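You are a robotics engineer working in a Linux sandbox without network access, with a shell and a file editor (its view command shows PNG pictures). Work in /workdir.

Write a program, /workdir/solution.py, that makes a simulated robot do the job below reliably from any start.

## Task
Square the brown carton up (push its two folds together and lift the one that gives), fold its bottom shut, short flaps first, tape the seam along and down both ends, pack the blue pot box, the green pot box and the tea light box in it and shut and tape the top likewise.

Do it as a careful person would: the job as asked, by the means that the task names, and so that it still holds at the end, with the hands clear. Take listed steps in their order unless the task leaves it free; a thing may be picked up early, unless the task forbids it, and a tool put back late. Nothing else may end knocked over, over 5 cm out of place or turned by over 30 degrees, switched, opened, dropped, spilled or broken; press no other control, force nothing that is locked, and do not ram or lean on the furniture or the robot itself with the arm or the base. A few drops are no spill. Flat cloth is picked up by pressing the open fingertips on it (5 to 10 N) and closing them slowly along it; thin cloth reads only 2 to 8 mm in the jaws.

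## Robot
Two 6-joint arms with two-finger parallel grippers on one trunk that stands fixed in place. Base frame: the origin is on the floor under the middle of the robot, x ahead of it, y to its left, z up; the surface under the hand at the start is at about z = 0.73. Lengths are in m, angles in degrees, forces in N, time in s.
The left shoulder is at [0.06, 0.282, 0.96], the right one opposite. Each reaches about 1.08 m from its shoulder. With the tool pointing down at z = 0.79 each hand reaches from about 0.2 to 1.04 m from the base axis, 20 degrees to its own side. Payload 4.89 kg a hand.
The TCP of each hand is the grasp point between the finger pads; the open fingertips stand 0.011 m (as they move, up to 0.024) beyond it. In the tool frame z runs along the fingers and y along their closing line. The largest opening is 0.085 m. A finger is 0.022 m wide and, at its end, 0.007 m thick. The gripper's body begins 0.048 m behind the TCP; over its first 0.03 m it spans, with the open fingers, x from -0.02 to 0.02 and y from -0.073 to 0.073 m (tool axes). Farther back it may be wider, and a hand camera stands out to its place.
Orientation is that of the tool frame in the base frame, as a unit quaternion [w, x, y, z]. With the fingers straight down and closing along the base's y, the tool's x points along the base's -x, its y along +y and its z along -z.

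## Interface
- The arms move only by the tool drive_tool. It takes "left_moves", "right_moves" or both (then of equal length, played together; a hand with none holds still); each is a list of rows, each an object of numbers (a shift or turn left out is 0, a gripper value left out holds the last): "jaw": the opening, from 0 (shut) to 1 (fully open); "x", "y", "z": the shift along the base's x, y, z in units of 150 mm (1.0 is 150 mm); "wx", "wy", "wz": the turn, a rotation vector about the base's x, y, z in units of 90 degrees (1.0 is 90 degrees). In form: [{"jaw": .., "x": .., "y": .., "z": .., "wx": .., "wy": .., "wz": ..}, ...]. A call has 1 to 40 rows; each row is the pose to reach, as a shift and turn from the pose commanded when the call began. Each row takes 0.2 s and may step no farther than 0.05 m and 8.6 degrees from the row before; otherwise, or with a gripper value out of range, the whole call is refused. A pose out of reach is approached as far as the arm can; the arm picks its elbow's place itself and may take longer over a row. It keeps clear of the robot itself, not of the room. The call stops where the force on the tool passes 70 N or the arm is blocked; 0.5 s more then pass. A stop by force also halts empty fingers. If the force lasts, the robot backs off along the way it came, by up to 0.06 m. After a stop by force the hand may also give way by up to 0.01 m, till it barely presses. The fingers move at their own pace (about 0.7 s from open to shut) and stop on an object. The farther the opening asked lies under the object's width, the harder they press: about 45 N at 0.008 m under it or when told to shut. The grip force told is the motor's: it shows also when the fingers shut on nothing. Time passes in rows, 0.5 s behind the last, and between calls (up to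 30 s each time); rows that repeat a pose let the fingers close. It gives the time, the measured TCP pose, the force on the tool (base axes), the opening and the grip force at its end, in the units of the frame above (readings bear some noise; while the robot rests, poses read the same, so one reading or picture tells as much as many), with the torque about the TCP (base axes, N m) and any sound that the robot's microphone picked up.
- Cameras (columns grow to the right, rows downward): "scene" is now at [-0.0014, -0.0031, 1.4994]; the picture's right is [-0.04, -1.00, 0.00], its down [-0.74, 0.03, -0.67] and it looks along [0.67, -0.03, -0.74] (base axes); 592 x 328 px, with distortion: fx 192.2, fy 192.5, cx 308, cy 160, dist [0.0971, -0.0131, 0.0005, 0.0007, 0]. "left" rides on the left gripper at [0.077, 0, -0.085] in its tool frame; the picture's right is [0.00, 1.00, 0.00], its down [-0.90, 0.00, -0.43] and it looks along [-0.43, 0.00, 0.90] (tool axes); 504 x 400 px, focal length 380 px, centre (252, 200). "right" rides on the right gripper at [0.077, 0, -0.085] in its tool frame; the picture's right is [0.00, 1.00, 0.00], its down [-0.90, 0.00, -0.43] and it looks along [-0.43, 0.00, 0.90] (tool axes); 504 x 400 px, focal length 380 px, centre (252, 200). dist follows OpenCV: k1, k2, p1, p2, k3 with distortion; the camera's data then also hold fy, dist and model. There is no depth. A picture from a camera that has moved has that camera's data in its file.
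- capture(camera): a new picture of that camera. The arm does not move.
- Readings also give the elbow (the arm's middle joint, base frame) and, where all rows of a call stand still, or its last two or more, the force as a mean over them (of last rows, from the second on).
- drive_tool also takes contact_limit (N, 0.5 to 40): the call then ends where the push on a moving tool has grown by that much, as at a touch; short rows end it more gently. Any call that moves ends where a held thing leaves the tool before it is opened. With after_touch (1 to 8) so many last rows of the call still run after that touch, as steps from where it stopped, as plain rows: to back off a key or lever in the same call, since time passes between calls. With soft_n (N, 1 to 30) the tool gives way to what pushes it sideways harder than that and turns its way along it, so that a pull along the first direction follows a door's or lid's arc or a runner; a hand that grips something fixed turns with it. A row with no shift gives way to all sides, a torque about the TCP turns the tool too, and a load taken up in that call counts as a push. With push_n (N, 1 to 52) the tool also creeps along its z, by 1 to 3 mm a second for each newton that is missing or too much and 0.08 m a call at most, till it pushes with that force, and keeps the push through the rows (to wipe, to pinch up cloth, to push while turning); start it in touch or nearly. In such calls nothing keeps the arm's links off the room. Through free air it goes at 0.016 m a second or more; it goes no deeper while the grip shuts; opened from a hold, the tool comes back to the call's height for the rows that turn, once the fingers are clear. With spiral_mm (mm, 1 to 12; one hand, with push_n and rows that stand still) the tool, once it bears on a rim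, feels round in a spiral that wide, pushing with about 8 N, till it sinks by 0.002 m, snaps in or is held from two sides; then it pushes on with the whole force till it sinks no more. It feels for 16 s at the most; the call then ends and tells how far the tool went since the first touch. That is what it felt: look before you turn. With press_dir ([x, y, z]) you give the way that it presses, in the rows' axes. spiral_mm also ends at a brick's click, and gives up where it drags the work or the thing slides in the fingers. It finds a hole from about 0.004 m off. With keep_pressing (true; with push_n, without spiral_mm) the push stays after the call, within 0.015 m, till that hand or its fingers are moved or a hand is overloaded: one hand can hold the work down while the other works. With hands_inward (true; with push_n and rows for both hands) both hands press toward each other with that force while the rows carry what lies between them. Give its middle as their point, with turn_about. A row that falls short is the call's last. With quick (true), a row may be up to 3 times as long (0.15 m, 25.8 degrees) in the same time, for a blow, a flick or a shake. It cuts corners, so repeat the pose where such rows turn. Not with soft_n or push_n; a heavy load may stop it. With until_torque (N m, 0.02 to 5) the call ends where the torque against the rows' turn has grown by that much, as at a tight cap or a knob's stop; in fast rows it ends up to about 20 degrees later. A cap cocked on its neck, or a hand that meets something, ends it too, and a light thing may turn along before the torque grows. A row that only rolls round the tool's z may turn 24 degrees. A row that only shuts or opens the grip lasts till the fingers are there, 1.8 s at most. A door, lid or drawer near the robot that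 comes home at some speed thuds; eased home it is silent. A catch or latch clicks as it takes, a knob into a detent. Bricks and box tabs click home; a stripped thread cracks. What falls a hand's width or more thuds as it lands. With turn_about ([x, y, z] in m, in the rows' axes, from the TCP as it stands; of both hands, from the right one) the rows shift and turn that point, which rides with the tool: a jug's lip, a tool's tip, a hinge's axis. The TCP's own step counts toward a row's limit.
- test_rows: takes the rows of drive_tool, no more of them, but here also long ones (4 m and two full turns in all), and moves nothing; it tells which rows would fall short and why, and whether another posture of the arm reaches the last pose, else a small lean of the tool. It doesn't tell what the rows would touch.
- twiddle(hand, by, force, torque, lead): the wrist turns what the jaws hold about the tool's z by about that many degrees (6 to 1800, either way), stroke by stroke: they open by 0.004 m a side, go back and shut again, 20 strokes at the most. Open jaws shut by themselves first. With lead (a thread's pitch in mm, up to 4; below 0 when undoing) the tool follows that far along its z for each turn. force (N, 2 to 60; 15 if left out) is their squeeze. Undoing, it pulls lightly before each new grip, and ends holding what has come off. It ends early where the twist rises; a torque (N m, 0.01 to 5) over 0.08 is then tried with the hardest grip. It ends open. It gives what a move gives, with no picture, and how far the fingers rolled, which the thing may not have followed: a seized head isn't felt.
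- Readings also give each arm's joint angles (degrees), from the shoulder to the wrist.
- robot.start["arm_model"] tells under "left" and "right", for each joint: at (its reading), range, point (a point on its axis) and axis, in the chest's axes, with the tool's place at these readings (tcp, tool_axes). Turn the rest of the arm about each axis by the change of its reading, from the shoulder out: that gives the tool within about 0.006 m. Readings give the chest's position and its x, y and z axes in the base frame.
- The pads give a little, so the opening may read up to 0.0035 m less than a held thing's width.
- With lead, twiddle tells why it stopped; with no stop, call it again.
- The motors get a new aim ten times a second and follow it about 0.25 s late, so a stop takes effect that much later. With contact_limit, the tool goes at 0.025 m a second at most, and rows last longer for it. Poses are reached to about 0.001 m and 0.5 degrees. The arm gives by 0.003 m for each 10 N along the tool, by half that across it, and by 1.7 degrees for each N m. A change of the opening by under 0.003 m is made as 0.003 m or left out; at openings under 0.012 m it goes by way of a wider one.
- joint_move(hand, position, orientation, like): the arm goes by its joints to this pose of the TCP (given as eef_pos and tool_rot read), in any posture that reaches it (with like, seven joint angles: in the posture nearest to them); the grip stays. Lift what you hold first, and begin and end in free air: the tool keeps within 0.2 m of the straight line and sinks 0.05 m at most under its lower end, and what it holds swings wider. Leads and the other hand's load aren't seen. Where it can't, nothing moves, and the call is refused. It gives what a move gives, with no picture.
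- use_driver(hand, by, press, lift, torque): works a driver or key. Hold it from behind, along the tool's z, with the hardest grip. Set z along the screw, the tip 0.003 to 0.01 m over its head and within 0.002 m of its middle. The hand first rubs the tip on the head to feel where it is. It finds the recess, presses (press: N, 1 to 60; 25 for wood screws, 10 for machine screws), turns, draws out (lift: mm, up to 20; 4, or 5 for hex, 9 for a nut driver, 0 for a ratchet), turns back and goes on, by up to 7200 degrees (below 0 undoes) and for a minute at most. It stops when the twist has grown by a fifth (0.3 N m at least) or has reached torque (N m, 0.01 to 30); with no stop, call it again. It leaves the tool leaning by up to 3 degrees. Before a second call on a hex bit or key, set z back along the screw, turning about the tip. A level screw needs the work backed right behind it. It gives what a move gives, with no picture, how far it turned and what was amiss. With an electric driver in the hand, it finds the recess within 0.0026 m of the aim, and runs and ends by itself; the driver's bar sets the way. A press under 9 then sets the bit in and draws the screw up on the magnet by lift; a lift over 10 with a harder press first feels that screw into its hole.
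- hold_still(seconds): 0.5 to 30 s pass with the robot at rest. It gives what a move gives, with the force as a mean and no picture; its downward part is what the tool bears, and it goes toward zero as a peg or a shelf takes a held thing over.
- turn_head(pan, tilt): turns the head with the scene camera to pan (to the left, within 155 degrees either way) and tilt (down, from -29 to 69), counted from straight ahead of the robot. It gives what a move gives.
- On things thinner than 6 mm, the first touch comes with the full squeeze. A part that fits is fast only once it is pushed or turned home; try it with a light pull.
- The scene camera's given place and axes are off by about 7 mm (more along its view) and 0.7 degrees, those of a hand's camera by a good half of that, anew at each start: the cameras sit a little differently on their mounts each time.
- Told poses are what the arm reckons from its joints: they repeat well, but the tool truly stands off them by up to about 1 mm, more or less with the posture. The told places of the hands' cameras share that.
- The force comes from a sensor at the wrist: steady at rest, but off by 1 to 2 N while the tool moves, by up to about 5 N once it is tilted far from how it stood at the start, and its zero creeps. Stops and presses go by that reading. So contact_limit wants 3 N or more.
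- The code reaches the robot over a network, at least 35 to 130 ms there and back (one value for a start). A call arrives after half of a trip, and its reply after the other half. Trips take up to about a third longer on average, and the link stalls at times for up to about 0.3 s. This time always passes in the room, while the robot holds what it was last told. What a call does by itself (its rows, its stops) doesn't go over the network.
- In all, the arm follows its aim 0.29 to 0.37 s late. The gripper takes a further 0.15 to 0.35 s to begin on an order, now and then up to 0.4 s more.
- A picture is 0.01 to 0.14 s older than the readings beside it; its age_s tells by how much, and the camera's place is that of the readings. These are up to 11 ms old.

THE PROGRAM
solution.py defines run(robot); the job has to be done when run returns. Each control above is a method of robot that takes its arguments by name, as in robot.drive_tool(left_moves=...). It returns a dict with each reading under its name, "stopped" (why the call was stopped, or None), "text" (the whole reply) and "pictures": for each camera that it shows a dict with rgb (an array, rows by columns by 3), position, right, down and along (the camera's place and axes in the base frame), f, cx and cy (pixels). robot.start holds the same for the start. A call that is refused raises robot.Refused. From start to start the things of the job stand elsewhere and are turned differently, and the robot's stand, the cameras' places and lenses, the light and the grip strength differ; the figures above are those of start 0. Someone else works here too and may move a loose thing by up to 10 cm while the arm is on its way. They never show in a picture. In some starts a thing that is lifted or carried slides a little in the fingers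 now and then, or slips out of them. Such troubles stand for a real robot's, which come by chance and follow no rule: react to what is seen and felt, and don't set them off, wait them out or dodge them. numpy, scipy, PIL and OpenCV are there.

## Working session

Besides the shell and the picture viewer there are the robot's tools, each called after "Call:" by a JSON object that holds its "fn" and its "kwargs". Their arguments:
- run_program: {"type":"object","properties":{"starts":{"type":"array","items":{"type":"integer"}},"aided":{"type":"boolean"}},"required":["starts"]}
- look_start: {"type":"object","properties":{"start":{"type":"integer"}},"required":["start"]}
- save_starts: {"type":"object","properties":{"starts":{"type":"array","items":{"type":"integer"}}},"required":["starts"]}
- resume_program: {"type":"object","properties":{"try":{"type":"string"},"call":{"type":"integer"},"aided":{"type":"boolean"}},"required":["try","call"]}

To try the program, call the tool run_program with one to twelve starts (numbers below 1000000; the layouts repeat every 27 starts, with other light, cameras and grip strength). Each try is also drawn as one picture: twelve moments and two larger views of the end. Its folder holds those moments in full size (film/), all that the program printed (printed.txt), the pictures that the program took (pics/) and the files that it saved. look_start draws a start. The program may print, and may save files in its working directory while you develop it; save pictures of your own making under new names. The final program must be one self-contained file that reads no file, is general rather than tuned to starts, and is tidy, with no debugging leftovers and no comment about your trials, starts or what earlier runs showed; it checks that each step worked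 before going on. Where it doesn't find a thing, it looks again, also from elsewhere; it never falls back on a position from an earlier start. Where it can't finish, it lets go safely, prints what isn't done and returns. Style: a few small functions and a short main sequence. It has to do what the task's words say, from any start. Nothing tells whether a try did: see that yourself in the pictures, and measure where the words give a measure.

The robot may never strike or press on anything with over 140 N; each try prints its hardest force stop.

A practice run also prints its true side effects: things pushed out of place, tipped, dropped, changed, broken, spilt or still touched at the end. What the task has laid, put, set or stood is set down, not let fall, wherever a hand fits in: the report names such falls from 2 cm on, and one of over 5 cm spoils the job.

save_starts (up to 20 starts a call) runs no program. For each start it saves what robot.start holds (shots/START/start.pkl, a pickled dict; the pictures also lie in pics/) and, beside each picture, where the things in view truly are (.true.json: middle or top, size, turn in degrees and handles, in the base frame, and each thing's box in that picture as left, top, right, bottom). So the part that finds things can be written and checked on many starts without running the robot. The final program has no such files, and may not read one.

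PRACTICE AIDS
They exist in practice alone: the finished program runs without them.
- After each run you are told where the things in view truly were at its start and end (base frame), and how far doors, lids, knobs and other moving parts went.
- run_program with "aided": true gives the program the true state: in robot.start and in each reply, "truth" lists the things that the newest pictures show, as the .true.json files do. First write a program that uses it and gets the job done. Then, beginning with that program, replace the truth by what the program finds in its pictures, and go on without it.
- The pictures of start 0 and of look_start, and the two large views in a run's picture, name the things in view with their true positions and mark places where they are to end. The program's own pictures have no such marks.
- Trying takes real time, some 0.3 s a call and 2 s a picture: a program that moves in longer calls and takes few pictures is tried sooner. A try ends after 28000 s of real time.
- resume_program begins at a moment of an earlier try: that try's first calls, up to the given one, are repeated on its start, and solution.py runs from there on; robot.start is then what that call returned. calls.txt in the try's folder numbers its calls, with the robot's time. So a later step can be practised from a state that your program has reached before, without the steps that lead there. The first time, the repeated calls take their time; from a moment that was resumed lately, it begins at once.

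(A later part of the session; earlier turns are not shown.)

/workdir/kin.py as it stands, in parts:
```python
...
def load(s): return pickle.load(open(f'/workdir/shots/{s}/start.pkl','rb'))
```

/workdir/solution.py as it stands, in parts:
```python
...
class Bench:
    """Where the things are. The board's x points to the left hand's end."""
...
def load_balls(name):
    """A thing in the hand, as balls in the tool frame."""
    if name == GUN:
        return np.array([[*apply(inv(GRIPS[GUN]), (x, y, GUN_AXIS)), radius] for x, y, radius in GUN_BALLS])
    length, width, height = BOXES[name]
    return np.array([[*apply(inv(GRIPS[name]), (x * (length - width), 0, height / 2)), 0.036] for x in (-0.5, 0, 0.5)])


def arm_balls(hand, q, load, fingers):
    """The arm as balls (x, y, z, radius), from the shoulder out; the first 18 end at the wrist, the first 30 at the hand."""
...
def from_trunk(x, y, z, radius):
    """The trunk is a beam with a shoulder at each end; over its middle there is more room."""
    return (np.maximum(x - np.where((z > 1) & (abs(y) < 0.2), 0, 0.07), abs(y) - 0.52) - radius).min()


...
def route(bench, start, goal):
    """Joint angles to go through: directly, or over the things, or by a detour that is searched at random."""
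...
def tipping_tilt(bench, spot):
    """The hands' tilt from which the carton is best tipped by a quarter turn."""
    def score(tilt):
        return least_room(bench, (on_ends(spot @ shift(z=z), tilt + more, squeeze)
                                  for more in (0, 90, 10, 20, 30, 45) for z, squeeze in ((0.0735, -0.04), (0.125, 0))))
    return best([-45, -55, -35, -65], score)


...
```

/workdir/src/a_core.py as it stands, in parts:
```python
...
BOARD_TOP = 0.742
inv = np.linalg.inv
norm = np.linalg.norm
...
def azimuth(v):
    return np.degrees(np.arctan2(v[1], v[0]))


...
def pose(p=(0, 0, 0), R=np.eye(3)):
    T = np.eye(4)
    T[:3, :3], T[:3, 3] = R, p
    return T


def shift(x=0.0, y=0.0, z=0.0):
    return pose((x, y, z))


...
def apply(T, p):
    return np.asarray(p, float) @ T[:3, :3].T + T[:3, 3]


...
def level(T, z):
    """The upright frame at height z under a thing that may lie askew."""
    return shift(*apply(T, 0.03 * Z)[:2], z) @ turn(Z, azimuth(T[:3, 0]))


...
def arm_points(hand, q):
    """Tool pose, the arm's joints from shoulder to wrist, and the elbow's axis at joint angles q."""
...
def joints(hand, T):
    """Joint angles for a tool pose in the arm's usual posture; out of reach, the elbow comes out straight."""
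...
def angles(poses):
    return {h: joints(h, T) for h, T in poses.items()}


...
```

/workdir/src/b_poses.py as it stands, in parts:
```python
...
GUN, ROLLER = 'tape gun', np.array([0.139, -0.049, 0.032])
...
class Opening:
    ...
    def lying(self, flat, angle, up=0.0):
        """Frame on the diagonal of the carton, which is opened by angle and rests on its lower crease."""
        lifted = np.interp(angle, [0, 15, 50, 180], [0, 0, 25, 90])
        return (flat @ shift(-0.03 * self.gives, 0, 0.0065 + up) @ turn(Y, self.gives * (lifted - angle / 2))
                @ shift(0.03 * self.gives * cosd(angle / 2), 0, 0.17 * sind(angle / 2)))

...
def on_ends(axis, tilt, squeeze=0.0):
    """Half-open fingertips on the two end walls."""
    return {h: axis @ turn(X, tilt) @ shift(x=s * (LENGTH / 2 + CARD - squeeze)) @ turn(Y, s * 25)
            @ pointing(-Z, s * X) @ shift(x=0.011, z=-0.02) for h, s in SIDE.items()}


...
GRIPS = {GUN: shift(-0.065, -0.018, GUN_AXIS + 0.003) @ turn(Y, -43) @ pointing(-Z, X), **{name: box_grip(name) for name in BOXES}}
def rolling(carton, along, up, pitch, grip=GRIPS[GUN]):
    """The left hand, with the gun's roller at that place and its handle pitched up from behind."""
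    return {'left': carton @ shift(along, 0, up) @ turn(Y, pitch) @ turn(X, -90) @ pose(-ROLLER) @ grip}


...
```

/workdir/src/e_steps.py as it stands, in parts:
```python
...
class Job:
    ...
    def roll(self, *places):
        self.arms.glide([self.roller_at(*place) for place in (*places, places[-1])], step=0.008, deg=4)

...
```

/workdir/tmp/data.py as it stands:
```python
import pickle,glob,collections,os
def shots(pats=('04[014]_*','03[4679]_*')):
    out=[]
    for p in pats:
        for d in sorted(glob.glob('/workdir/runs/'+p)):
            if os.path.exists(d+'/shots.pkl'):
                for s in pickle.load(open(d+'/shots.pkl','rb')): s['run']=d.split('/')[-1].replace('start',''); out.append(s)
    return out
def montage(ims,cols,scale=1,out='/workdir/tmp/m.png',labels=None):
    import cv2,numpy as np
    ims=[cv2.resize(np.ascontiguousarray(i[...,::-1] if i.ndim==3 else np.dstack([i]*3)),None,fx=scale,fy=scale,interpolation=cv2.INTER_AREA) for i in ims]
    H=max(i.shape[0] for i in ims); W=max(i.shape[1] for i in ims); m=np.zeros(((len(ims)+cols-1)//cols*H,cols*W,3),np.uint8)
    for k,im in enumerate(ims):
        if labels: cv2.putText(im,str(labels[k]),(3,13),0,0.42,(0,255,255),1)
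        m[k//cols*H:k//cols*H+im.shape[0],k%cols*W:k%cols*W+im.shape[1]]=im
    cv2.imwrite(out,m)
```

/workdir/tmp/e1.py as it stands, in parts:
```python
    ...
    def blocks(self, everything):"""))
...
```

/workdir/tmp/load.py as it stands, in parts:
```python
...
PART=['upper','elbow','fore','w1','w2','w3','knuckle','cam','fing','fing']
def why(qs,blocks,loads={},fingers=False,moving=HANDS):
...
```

```bash
cd /workdir; export OMP_NUM_THREADS=1; ls runs/053_start142/film; cat > tmp/t12.py <<'E'
import sys; sys.path.insert(0,'/workdir/tmp')
from load import *
from data import *
D='/workdir/runs/053_start142/'
st=pickle.load(open(D+'states.pkl','rb')); n,name,args,blob=[s for s in st if s[1]=='tape'][0]
state,mounts,held=pickle.loads(blob); b=Bench(None,None); vars(b).update(state['bench'])
S={s['n']:s for s in shots(['053_start142'])}
tool=lambda r,h: pose(r[h+'_eef_pos'],Rotation.from_quat(np.roll(r[h+'_tool_rot'],-1)).as_matrix())
r=S[82]['reading']; R=tool(r,'right'); print('R',np.array(arm_points('right',joints('right',R))[1]).round(2).tolist(), r['right_joint angles'],r['left_joint angles'])
gun=b.lying.pop(GUN); b.loads['left']=load_balls(GUN)
start=angles({'left':shift(z=0.085)@gun@GRIPS[GUN],'right':R}); goal=angles(rolling(b.carton,-0.138,-0.03,70))
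print(start['left'].round(),goal['left'].round(), b.carton[:3,3])
for k in range(3):
    w=route(b,start,goal); print([x['left'].round().tolist() for x in w])
    for a,c in zip(w,w[1:]):
        for t in np.linspace(0,1,11):
            q=a['left']+(c['left']-a['left'])*t; T=arm_points('left',q)[0]
            if norm(T[:3,3]-[0.36,0.073,1.027])<0.13: print('  ',q.round(),T[:3,3],'roller',apply(T@inv(GRIPS[GUN]),ROLLER),why({'left':q,'right':start['right']},b.blocks(True),b.loads,True,['left']))
    if len(w)<5: break
ims=[cv2.imread(f)[...,::-1] for f in sorted(glob.glob(D+'film/*'))[-4:-1]]+[S[82]['pic']['rgb']]
montage(ims,2,1)
E
python3 tmp/t12.py
```

```text
00_0s.png
01_6s.png
02_53s.png
03_63s.png
04_87s.png
05_93s.png
06_126s.png
07_149s.png
08_182s.png
09_205s.png
10_242s.png
11_255s.png
R [[0.06, -0.42, 0.96], [0.3, -0.3, 1.29], [0.61, -0.16, 1.09], [0.55, -0.04, 1.09], [0.64, 0.01, 1.1]] [25.8, 39.5, 0.0, 81.4, 127.9, 43.7, 99.0] [46.6, -2.2, 0.0, 128.7, 174.1, 103.6, -12.8]
[-19.  38.  99. 157.  51. 119.] [ 48.  -2. 129. 175. 106. -13.] [0.541 0.144 0.917]
[[-19.0, 38.0, 99.0, 157.0, 51.0, 119.0], [-5.0, 17.0, 113.0, 173.0, 113.0, 65.0], [8.0, 3.0, 127.0, 153.0, 121.0, 12.0], [22.0, -7.0, 131.0, 137.0, 101.0, -14.0], [36.0, -11.0, 136.0, 151.0, 75.0, -24.0], [48.0, -2.0, 129.0, 175.0, 106.0, -13.0]]
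   [ 23.  -7. 132. 139.  98. -15.] [0.409 0.161 0.951] roller [0.351 0.282 0.794] (0.015, 'left fing block5')
   [ 25.  -8. 132. 140.  96. -16.] [0.4   0.142 0.953] roller [0.349 0.259 0.79 ] (0.012, 'left load block5')
   [ 26.  -8. 133. 141.  93. -17.] [0.39  0.123 0.955] roller [0.346 0.235 0.788] (0.012, 'left load block5')
   [ 28.  -9. 133. 143.  91. -18.] [0.38  0.105 0.959] roller [0.342 0.211 0.786] (0.019, 'left load block5')
   [ 29.  -9. 134. 144.  88. -19.] [0.368 0.087 0.962] roller [0.336 0.188 0.785] (0.025, 'left load block0')
   [ 31.  -9. 134. 145.  86. -20.] [0.355 0.069 0.967] roller [0.33  0.164 0.785] (0.025, 'left load block0')
   [ 32. -10. 134. 147.  83. -21.] [0.342 0.053 0.972] roller [0.322 0.14  0.786] (0.026, 'left load block0')
   [ 33. -10. 135. 148.  80. -22.] [0.327 0.036 0.977] roller [0.313 0.117 0.788] (0.028, 'left load block0')
   [ 35. -11. 135. 149.  78. -23.] [0.312 0.021 0.983] roller [0.303 0.094 0.79 ] (0.031, 'left load block0')
   [ 36. -11. 136. 151.  75. -24.] [0.296 0.007 0.989] roller [0.291 0.072 0.794] (0.035, 'left load block0')
   [ 36. -11. 136. 151.  75. -24.] [0.296 0.007 0.989] roller [0.291 0.072 0.794] (0.035, 'left load block0')
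   [ 37. -10. 135. 153.  78. -23.] [0.306 0.004 0.994] roller [0.31  0.071 0.799] (0.04, 'left load block0')
   [ 38.  -9. 134. 156.  81. -21.] [0.316 0.001 1.   ] roller [0.328 0.07  0.806] (0.046, 'left load block0')
   [ 40.  -8. 134. 158.  84. -20.] [ 0.325 -0.003  1.006] roller [0.346 0.068 0.813] (0.045, 'left load block2')
   [ 41.  -7. 133. 161.  88. -19.] [ 0.334 -0.006  1.013] roller [0.362 0.066 0.822] (0.044, 'left load block2')
   [ 42.  -6. 132. 163.  91. -18.] [ 0.343 -0.009  1.021] roller [0.378 0.063 0.831] (0.045, 'left load block2')
   [ 43.  -5. 131. 165.  94. -17.] [ 0.351 -0.013  1.03 ] roller [0.394 0.06  0.841] (0.038, 'left load block5')
   [ 44.  -4. 131. 168.  97. -16.] [ 0.358 -0.016  1.039] roller [0.408 0.056 0.852] (0.031, 'left load block5')
   [ 45.  -3. 130. 170. 100. -15.] [ 0.365 -0.019  1.048] roller [0.421 0.053 0.863] (0.024, 'left load block5')
   [ 46.  -3. 129. 173. 103. -14.] [ 0.371 -0.022  1.058] roller [0.434 0.049 0.875] (0.018, 'left load block5')
   [ 48.  -2. 129. 175. 106. -13.] [ 0.376 -0.025  1.069] roller [0.445 0.046 0.887] (0.013, 'left load block5')
[[-19.0, 38.0, 99.0, 157.0, 51.0, 119.0], [3.0, -8.0, 127.0, 163.0, 119.0, 9.0], [33.0, -3.0, 142.0, 156.0, 132.0, -3.0], [58.0, -1.0, 135.0, 163.0, 118.0, -14.0], [48.0, -2.0, 129.0, 175.0, 106.0, -13.0]]
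   [ 41.  -2. 140. 158. 128.  -6.] [0.379 0.166 0.95 ] roller [0.376 0.329 0.823] (0.034, 'left fing block5')
   [ 43.  -2. 139. 159. 126.  -7.] [0.371 0.143 0.953] roller [0.378 0.302 0.823] (0.026, 'left load block5')
   [ 46.  -2. 138. 159. 125.  -8.] [0.361 0.119 0.957] roller [0.379 0.275 0.823] (0.015, 'left load block5')
   [ 48.  -2. 138. 160. 123.  -9.] [0.349 0.096 0.961] roller [0.378 0.248 0.824] (0.013, 'left load block5')
   [ 51.  -2. 137. 161. 122. -10.] [0.336 0.074 0.966] roller [0.375 0.22  0.825] (0.022, 'left load block5')
   [ 53.  -2. 136. 162. 121. -12.] [0.322 0.052 0.97 ] roller [0.37  0.192 0.827] (0.031, 'left load block5')
   [ 56.  -1. 135. 162. 119. -13.] [0.306 0.031 0.975] roller [0.363 0.164 0.829] (0.031, 'left load block5')
   [ 58.  -1. 135. 163. 118. -14.] [0.288 0.01  0.98 ] roller [0.355 0.136 0.831] (0.032, 'left load block5')
   [ 58.  -1. 135. 163. 118. -14.] [0.288 0.01  0.98 ] roller [0.355 0.136 0.831] (0.032, 'left load block5')
   [ 57.  -1. 134. 164. 117. -14.] [0.297 0.005 0.988] roller [0.362 0.126 0.834] (0.025, 'left load block5')
   [ 56.  -1. 133. 166. 115. -14.] [0.305 0.    0.996] roller [0.37  0.117 0.838] (0.02, 'left load block5')
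   [ 55.  -1. 133. 167. 114. -13.] [ 0.314 -0.004  1.004] roller [0.378 0.107 0.842] (0.017, 'left load block5')
   [ 54.  -1. 132. 168. 113. -13.] [ 0.323 -0.008  1.012] roller [0.387 0.097 0.847] (0.017, 'left load block5')
   [ 53.  -1. 132. 169. 112. -13.] [ 0.331 -0.012  1.021] roller [0.396 0.088 0.852] (0.018, 'left load block5')
   [ 52.  -1. 131. 170. 111. -13.] [ 0.34  -0.015  1.03 ] roller [0.405 0.079 0.858] (0.017, 'left load block5')
   [ 51.  -2. 130. 172. 109. -13.] [ 0.349 -0.018  1.039] roller [0.414 0.07  0.865] (0.017, 'left load block5')
   [ 50.  -2. 130. 173. 108. -13.] [ 0.358 -0.021  1.049] roller [0.424 0.062 0.872] (0.016, 'left load block5')
   [ 49.  -2. 129. 174. 107. -13.] [ 0.367 -0.023  1.059] roller [0.434 0.053 0.879] (0.015, 'left load block5')
   [ 48.  -2. 129. 175. 106. -13.] [ 0.376 -0.025  1.069] roller [0.445 0.046 0.887] (0.013, 'left load block5')
[[-19.0, 38.0, 99.0, 157.0, 51.0, 119.0], [2.0, 22.0, 94.0, 163.0, 97.0, 51.0], [20.0, 1.0, 120.0, 164.0, 141.0, -4.0], [35.0, -1.0, 124.0, 154.0, 143.0, -15.0], [46.0, -6.0, 124.0, 161.0, 133.0, -9.0], [52.0, -6.0, 124.0, 170.0, 124.0, -5.0], [53.0, -3.0, 126.0, 172.0, 115.0, -9.0], [48.0, -2.0, 129.0, 175.0, 106.0, -13.0]]
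   [ 46.  -6. 124. 162. 132.  -9.] [0.424 0.08  1.14 ] roller [0.482 0.213 0.993] (0.05, 'left load block5')
   [ 47.  -6. 124. 163. 131.  -8.] [0.42  0.073 1.141] roller [0.481 0.201 0.991] (0.048, 'left load block5')
   [ 48.  -6. 124. 163. 131.  -8.] [0.417 0.065 1.142] roller [0.479 0.189 0.989] (0.044, 'load-fing')
   [ 48.  -6. 124. 164. 130.  -8.] [0.413 0.058 1.143] roller [0.478 0.176 0.987] (0.039, 'load-fing')
   [ 49.  -6. 124. 165. 129.  -7.] [0.409 0.05  1.144] roller [0.476 0.164 0.986] (0.036, 'load-fing')
   [ 52.  -5. 125. 171. 120.  -7.] [ 0.375 -0.006  1.127] roller [0.452 0.076 0.954] (0.015, 'left load block5')
   [ 52.  -4. 125. 171. 119.  -7.] [ 0.372 -0.01   1.122] roller [0.449 0.071 0.949] (0.012, 'left load block5')
   [ 52.  -4. 126. 172. 118.  -8.] [ 0.37  -0.014  1.117] roller [0.446 0.067 0.943] (0.011, 'left load block5')
   [ 52.  -4. 126. 172. 117.  -8.] [ 0.367 -0.017  1.112] roller [0.443 0.062 0.938] (0.011, 'left load block5')
   [ 53.  -3. 126. 172. 116.  -8.] [ 0.364 -0.021  1.107] roller [0.44  0.057 0.932] (0.012, 'left load block5')
   [ 53.  -3. 126. 172. 115.  -9.] [ 0.361 -0.025  1.102] roller [0.437 0.052 0.927] (0.015, 'left load block5')
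   [ 53.  -3. 126. 172. 115.  -9.] [ 0.361 -0.025  1.102] roller [0.437 0.052 0.927] (0.015, 'left load block5')
   [ 52.  -3. 127. 173. 114.  -9.] [ 0.363 -0.025  1.099] roller [0.438 0.052 0.923] (0.014, 'left load block5')
   [ 52.  -3. 127. 173. 113.  -9.] [ 0.364 -0.025  1.095] roller [0.439 0.051 0.918] (0.013, 'left load block5')
   [ 51.  -3. 127. 173. 112. -10.] [ 0.366 -0.025  1.092] roller [0.44  0.05  0.914] (0.013, 'left load block5')
   [ 51.  -2. 127. 174. 112. -10.] [ 0.367 -0.025  1.088] roller [0.441 0.05  0.91 ] (0.013, 'left load block5')
   [ 50.  -2. 127. 174. 111. -11.] [ 0.369 -0.025  1.085] roller [0.441 0.049 0.907] (0.013, 'left load block5')
   [ 50.  -2. 128. 174. 110. -11.] [ 0.37  -0.025  1.082] roller [0.442 0.048 0.903] (0.013, 'left load block5')
   [ 49.  -2. 128. 174. 109. -11.] [ 0.372 -0.025  1.078] roller [0.443 0.048 0.899] (0.013, 'left load block5')
   [ 49.  -2. 128. 175. 108. -12.] [ 0.373 -0.025  1.075] roller [0.444 0.047 0.895] (0.013, 'left load block5')
   [ 48.  -2. 128. 175. 107. -12.] [ 0.374 -0.025  1.072] roller [0.444 0.046 0.891] (0.013, 'left load block5')
   [ 48.  -2. 129. 175. 106. -13.] [ 0.376 -0.025  1.069] roller [0.445 0.046 0.887] (0.013, 'left load block5')
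```

View /workdir/tmp/m.png

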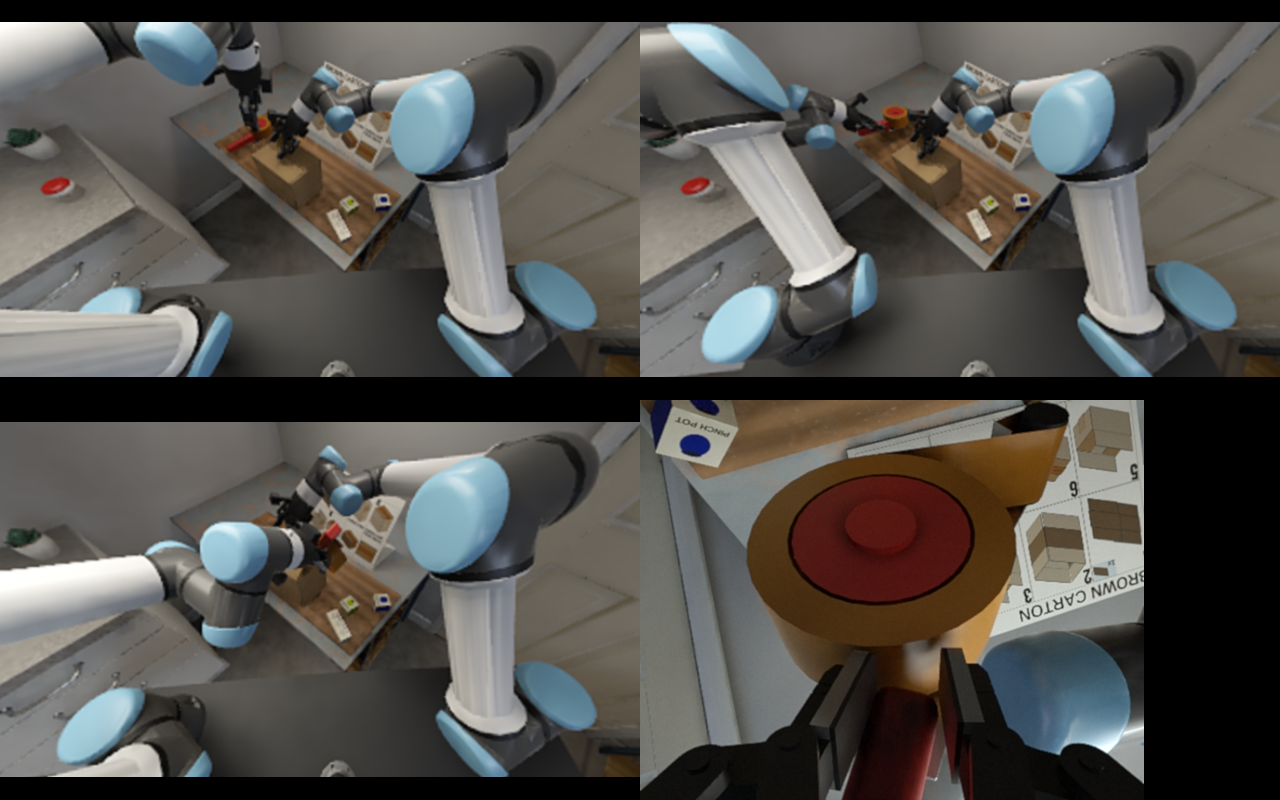

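```bash
cd /workdir; export OMP_NUM_THREADS=1
cat > tmp/t13.py <<'E'
import sys; sys.path.insert(0,'/workdir/tmp')
from load import *
from data import *
D='/workdir/runs/053_start136/'
S=shots(['053_start136']); tool=lambda r,h: pose(r[h+'_eef_pos'],Rotation.from_quat(np.roll(r[h+'_tool_rot'],-1)).as_matrix())
st=pickle.load(open(D+'states.pkl','rb')); n,name,args,blob=[s for s in st if s[1]=='let_go'][0]
state,mounts,held=pickle.loads(blob); b=Bench(None,None); vars(b).update(state['bench'])
spot=level(b.carton,BOARD_TOP); print(spot[:3,3],azimuth(spot[:3,0]),tipping_tilt(b,spot))
for tilt in (-55,-45,-42,-35):
  for z,sq in ((0.0735,-0.03),(0.0735,0),(0.08775,-0.03),(0.08775,0.004)):
    T=on_ends(spot@shift(z=z),tilt,sq)['right']; q=joints('right',T); B=arm_balls('right',q,None,False)
    d=np.maximum(B[:,0]-0.07,abs(B[:,1])-0.52)-B[:,3]; i=12+d[12:].argmin()
    print(tilt,z,sq,T[:3,3],q.round(),PART[i//6],i,B[i],'%.3f'%d[i],'%.3f'%from_trunk(*B[18:].T))
E
python3 tmp/t13.py; python3 -c "
import pickle;d=pickle.load(open('tmp/body.pkl','rb'));print(type(d),len(d));print(d[:2] if isinstance(d,list) else list(d)[:5])" | cut -c1-600
```

```text
[0.507 0.136 0.742] 60.41127499414695 (-65, 0.025)
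-55 0.0735 -0.03 [0.422 0.009 0.823] [ 53.  44. 126. 215. 133. -39.] w2 24 [ 0.162 -0.062  0.861  0.042] 0.050 0.050
-55 0.0735 0 [0.437 0.035 0.823] [ 54.  45. 121. 210. 133. -38.] w2 24 [ 0.177 -0.037  0.862  0.042] 0.065 0.065
-55 0.08775 -0.03 [0.422 0.009 0.837] [ 53.  42. 126. 213. 133. -39.] w2 24 [ 0.162 -0.062  0.875  0.042] 0.050 0.050
-55 0.08775 0.004 [0.439 0.038 0.837] [ 54.  43. 121. 208. 133. -38.] w2 24 [ 0.179 -0.034  0.876  0.042] 0.067 0.067
-45 0.0735 -0.03 [0.424 0.008 0.825] [ 50.  38. 128. 206. 123. -34.] w2 24 [ 0.176 -0.077  0.9    0.042] 0.064 0.064
-45 0.0735 0 [0.439 0.034 0.825] [ 50.  39. 123. 202. 124. -33.] w2 24 [ 0.192 -0.052  0.901  0.042] 0.080 0.080
-45 0.08775 -0.03 [0.424 0.008 0.839] [ 50.  35. 128. 204. 123. -34.] w2 24 [ 0.176 -0.077  0.914  0.042] 0.064 0.064
-45 0.08775 0.004 [0.441 0.038 0.839] [ 50.  37. 123. 199. 124. -33.] w2 24 [ 0.194 -0.049  0.915  0.042] 0.082 0.082
-42 0.0735 -0.03 [0.424 0.008 0.826] [ 48.  36. 129. 203. 120. -33.] w2 24 [ 0.181 -0.082  0.91   0.042] 0.069 0.069
-42 0.0735 0 [0.439 0.034 0.826] [ 49.  37. 124. 200. 121. -32.] w2 24 [ 0.197 -0.057  0.911  0.042] 0.085 0.085
-42 0.08775 -0.03 [0.424 0.008 0.84 ] [ 48.  34. 129. 201. 120. -33.] w2 24 [ 0.181 -0.082  0.925  0.042] 0.069 0.069
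-42 0.08775 0.004 [0.441 0.037 0.84 ] [ 49.  35. 123. 197. 121. -32.] w2 24 [ 0.199 -0.053  0.925  0.042] 0.087 0.087
-35 0.0735 -0.03 [0.425 0.007 0.827] [ 46.  32. 130. 198. 113. -30.] w2 24 [ 0.195 -0.092  0.933  0.042] 0.083 0.083
-35 0.0735 0 [0.44  0.033 0.827] [ 47.  34. 125. 194. 114. -30.] fore 12 [ 0.223 -0.248  1.313  0.055] 0.098 0.099
-35 0.08775 -0.03 [0.425 0.007 0.841] [ 46.  30. 130. 196. 113. -30.] w2 24 [ 0.195 -0.092  0.947  0.042] 0.083 0.083
-35 0.08775 0.004 [0.442 0.037 0.841] [ 47.  32. 124. 192. 114. -30.] fore 12 [ 0.215 -0.256  1.32   0.055] 0.090 0.101
<class 'tuple'> 2
[array([[[-0.02198126,  0.34113319,  1.36949249,  0.045     ],
        [ 0.18095103,  0.56410834,  1.11816687,  0.042     ],
        [ 0.26921511,  0.43629855,  1.11812988,  0.042     ],
        ...,
        [ 0.31237737,  0.49581091,  0.95999416,  0.027     ],
        [ 0.3325577 ,  0.58719781,  0.87520509,  0.013     ],
        [ 0.25960696,  0.59113742,  0.89614951,  0.013     ]],

       [[-0.0249071 ,  0.33579523,  1.36783004,  0.045     ],
        [ 0.17315462,  0.56038616,  1.11406939,  0.042     ],
        [ 0.26335205,  0.43393336,  1.11403272,  0.042     ],
        ...,
        [ 0.30612535,  0.49518177,  0.95555612,  0.027     ],
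        [ 0.32276165,  0.58840188,  0.87200228,  0.013     ],
        [ 0.24973035,  0.58929088,  0.89301749,  0.013     ]],

       [[-0.02764196,  0.33042879,  1.36610453,  0.045     ],
        [ 0.16558761,  0.55650917,  1.10995223,  0.042     ],
        [ 0.25767652,  0.43142711,  1.10991588,  0.042     ],
        ...,
        [ 0.30002006,  0.49443931,  0.95110515,  0.027     ],
        [ 0.31309127,  0.5893335 ,  0.86881155,  0.013     ],
        [ 0.24009493,  0.58720754,  0.88985946,  0.013     ]],

       ...,

       [[ 0.12272208,  0.32567735,  1.36962688,  0.045     ],
        [ 0.30978284,  0.08049091,  1.12681856,  0.042     ],
        [ 0.16828681,  0.01642251,  1.12676335,  0.042     ],
        ...,
        [ 0.13853187, -0.07911759,  0.99237004,  0.027     ],
        [ 0.1902739 , -0.09881513,  0.87886775,  0.013     ],
        [ 0.15606421, -0.16333453,  0.89991397,  0.013     ]],

       [[ 0.12180665,  0.32447305,  1.36948692,  0.045     ],
        [ 0.30508211,  0.07802411,  1.12507532,  0.042     ],
        [ 0.1627925 ,  0.01573804,  1.12501937,  0.042     ],
        ...,
        [ 0.13108841, -0.08003458,  0.99114122,  0.027     ],
        [ 0.18203086, -0.10048521,  0.87741067,  0.013     ],
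        [ 0.14732401, -0.16462783,  0.89879195,  0.013     ]],

       [[ 0.12087798,  0.32328621,  1.36934742,  0.045     ],
        [ 0.30039068,  0.07564704,  1.12335142,  0.042     ],
        [ 0.15733577,  0.01513936,  1.12329473,  0.042     ],
        ...,
        [ 0.12369055, -0.080829  ,  0.98993426,  0.027     ],
        [ 0.17382689, -0.10201094,  0.87597957,  0.013     ],
        [ 0.13863244, -0.16577579,  0.8976912 ,  0.013     ]]],
      shape=(3120, 48, 4)), array([[[-0.0453191 ,  0.27613128,  1.34579098,  0.045     ],
        [ 0.10179932,  0.51095769,  1.06780405,  0.042     ],
        [ 0.21072962,  0.40023245,  1.06777072,  0.042     ],
        ...,
        [ 0.2462206 ,  0.48200816,  0.90616795,  0.027     ],
        [ 0.2235692 ,  0.5855621 ,  0.8375276 ,  0.013     ],
        [ 0.15636915,  0.55585553,  0.8569614 ,  0.013     ]],

       [[-0.1118507 ,  0.19222982,  1.27498109,  0.045     ],
        [ 0.10105392,  0.50761915,  1.17872519,  0.042     ],
        [ 0.20853819,  0.39555078,  1.18242642,  0.042     ],
        ...,
        [ 0.32816303,  0.48700807,  1.00294942,  0.027     ],
        [ 0.24565791,  0.43977898,  0.91982109,  0.013     ],
        [ 0.24180524,  0.51554875,  0.915338  ,  0.013     ]],

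       [[-0.09265879,  0.1654395 ,  1.26416976,  0.045     ],
        [ 0.08334005,  0.49780735,  1.37650863,  0.042     ],
        [ 0.20228432,  0.39807558,  1.38214088,  0.042     ],
        ...,
        [ 0.29664442,  0.48932299,  1.19020124,  0.027     ],
        [ 0.20936117,  0.43534158,  1.11661019,  0.013     ],
        [ 0.20217358,  0.51063232,  1.10915081,  0.013     ]],

       ...,

       [[-0.26644168,  0.18913139,  1.1040851 ,  0.045     ],
        [-0.01457283,  0.39175632,  1.32672657,  0.042     ],
        [ 0.05366735,  0.25225357,  1.32958168,  0.042     ],
        ...,
        [ 0.15586202,  0.23177005,  1.17564705,  0.027     ],
        [ 0.10940954,  0.28300753,  1.06998302,  0.013     ],
        [ 0.18513429,  0.28859322,  1.06673303,  0.013     ]],

       [[-0.02142616,  0.11502631,  1.24458009,  0.045     ],
        [ 0.0600921 ,  0.49787696,  1.27363429,  0.042     ],
        [ 0.20217076,  0.4357357 ,  1.28246655,  0.042     ],
        ...,
        [ 0.14366489,  0.5590465 ,  1.09676122,  0.027     ],
        [ 0.18801543,  0.500419  ,  0.994078  ,  0.013     ],
        [ 0.13438167,  0.4559434 ,  1.02443161,  0.013     ]],

       [[-0.28678386,  0.32854451,  1.18803914,  0.045     ],
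        [ 0.08689596,  0.44777695,  1.20256579,  0.042     ],
        [ 0.10231582,  0.29330209,  1.20762894,  0.042     ],
        ...,
        [ 0.12701928,  0.30612578,  1.04485882,  0.027     ],
        [ 0.18280596,  0.31941782,  0.93234585,  0.013     ],
        [ 0.17694057,  0.24494182,  0.94630737,  0.013     ]]],
      shape=(40, 48, 4))]
```

```bash
cd /workdir; ls; wc -l src/*
```

```text
__pycache__
build.sh
core.py
dev.py
exp.py
geo.py
geo2.py
kin.py
lay.py
lib0.py
old
pics
plan.py
runs
shots
solution.py
src
start0
tmp
  239 src/a_core.py
  132 src/b_poses.py
  306 src/c_plan.py
  156 src/d1_match.py
  222 src/d2_eyes.py
   66 src/d_truth.py
  387 src/e_steps.py
  228 src/z_dev.py
 1736 total
```

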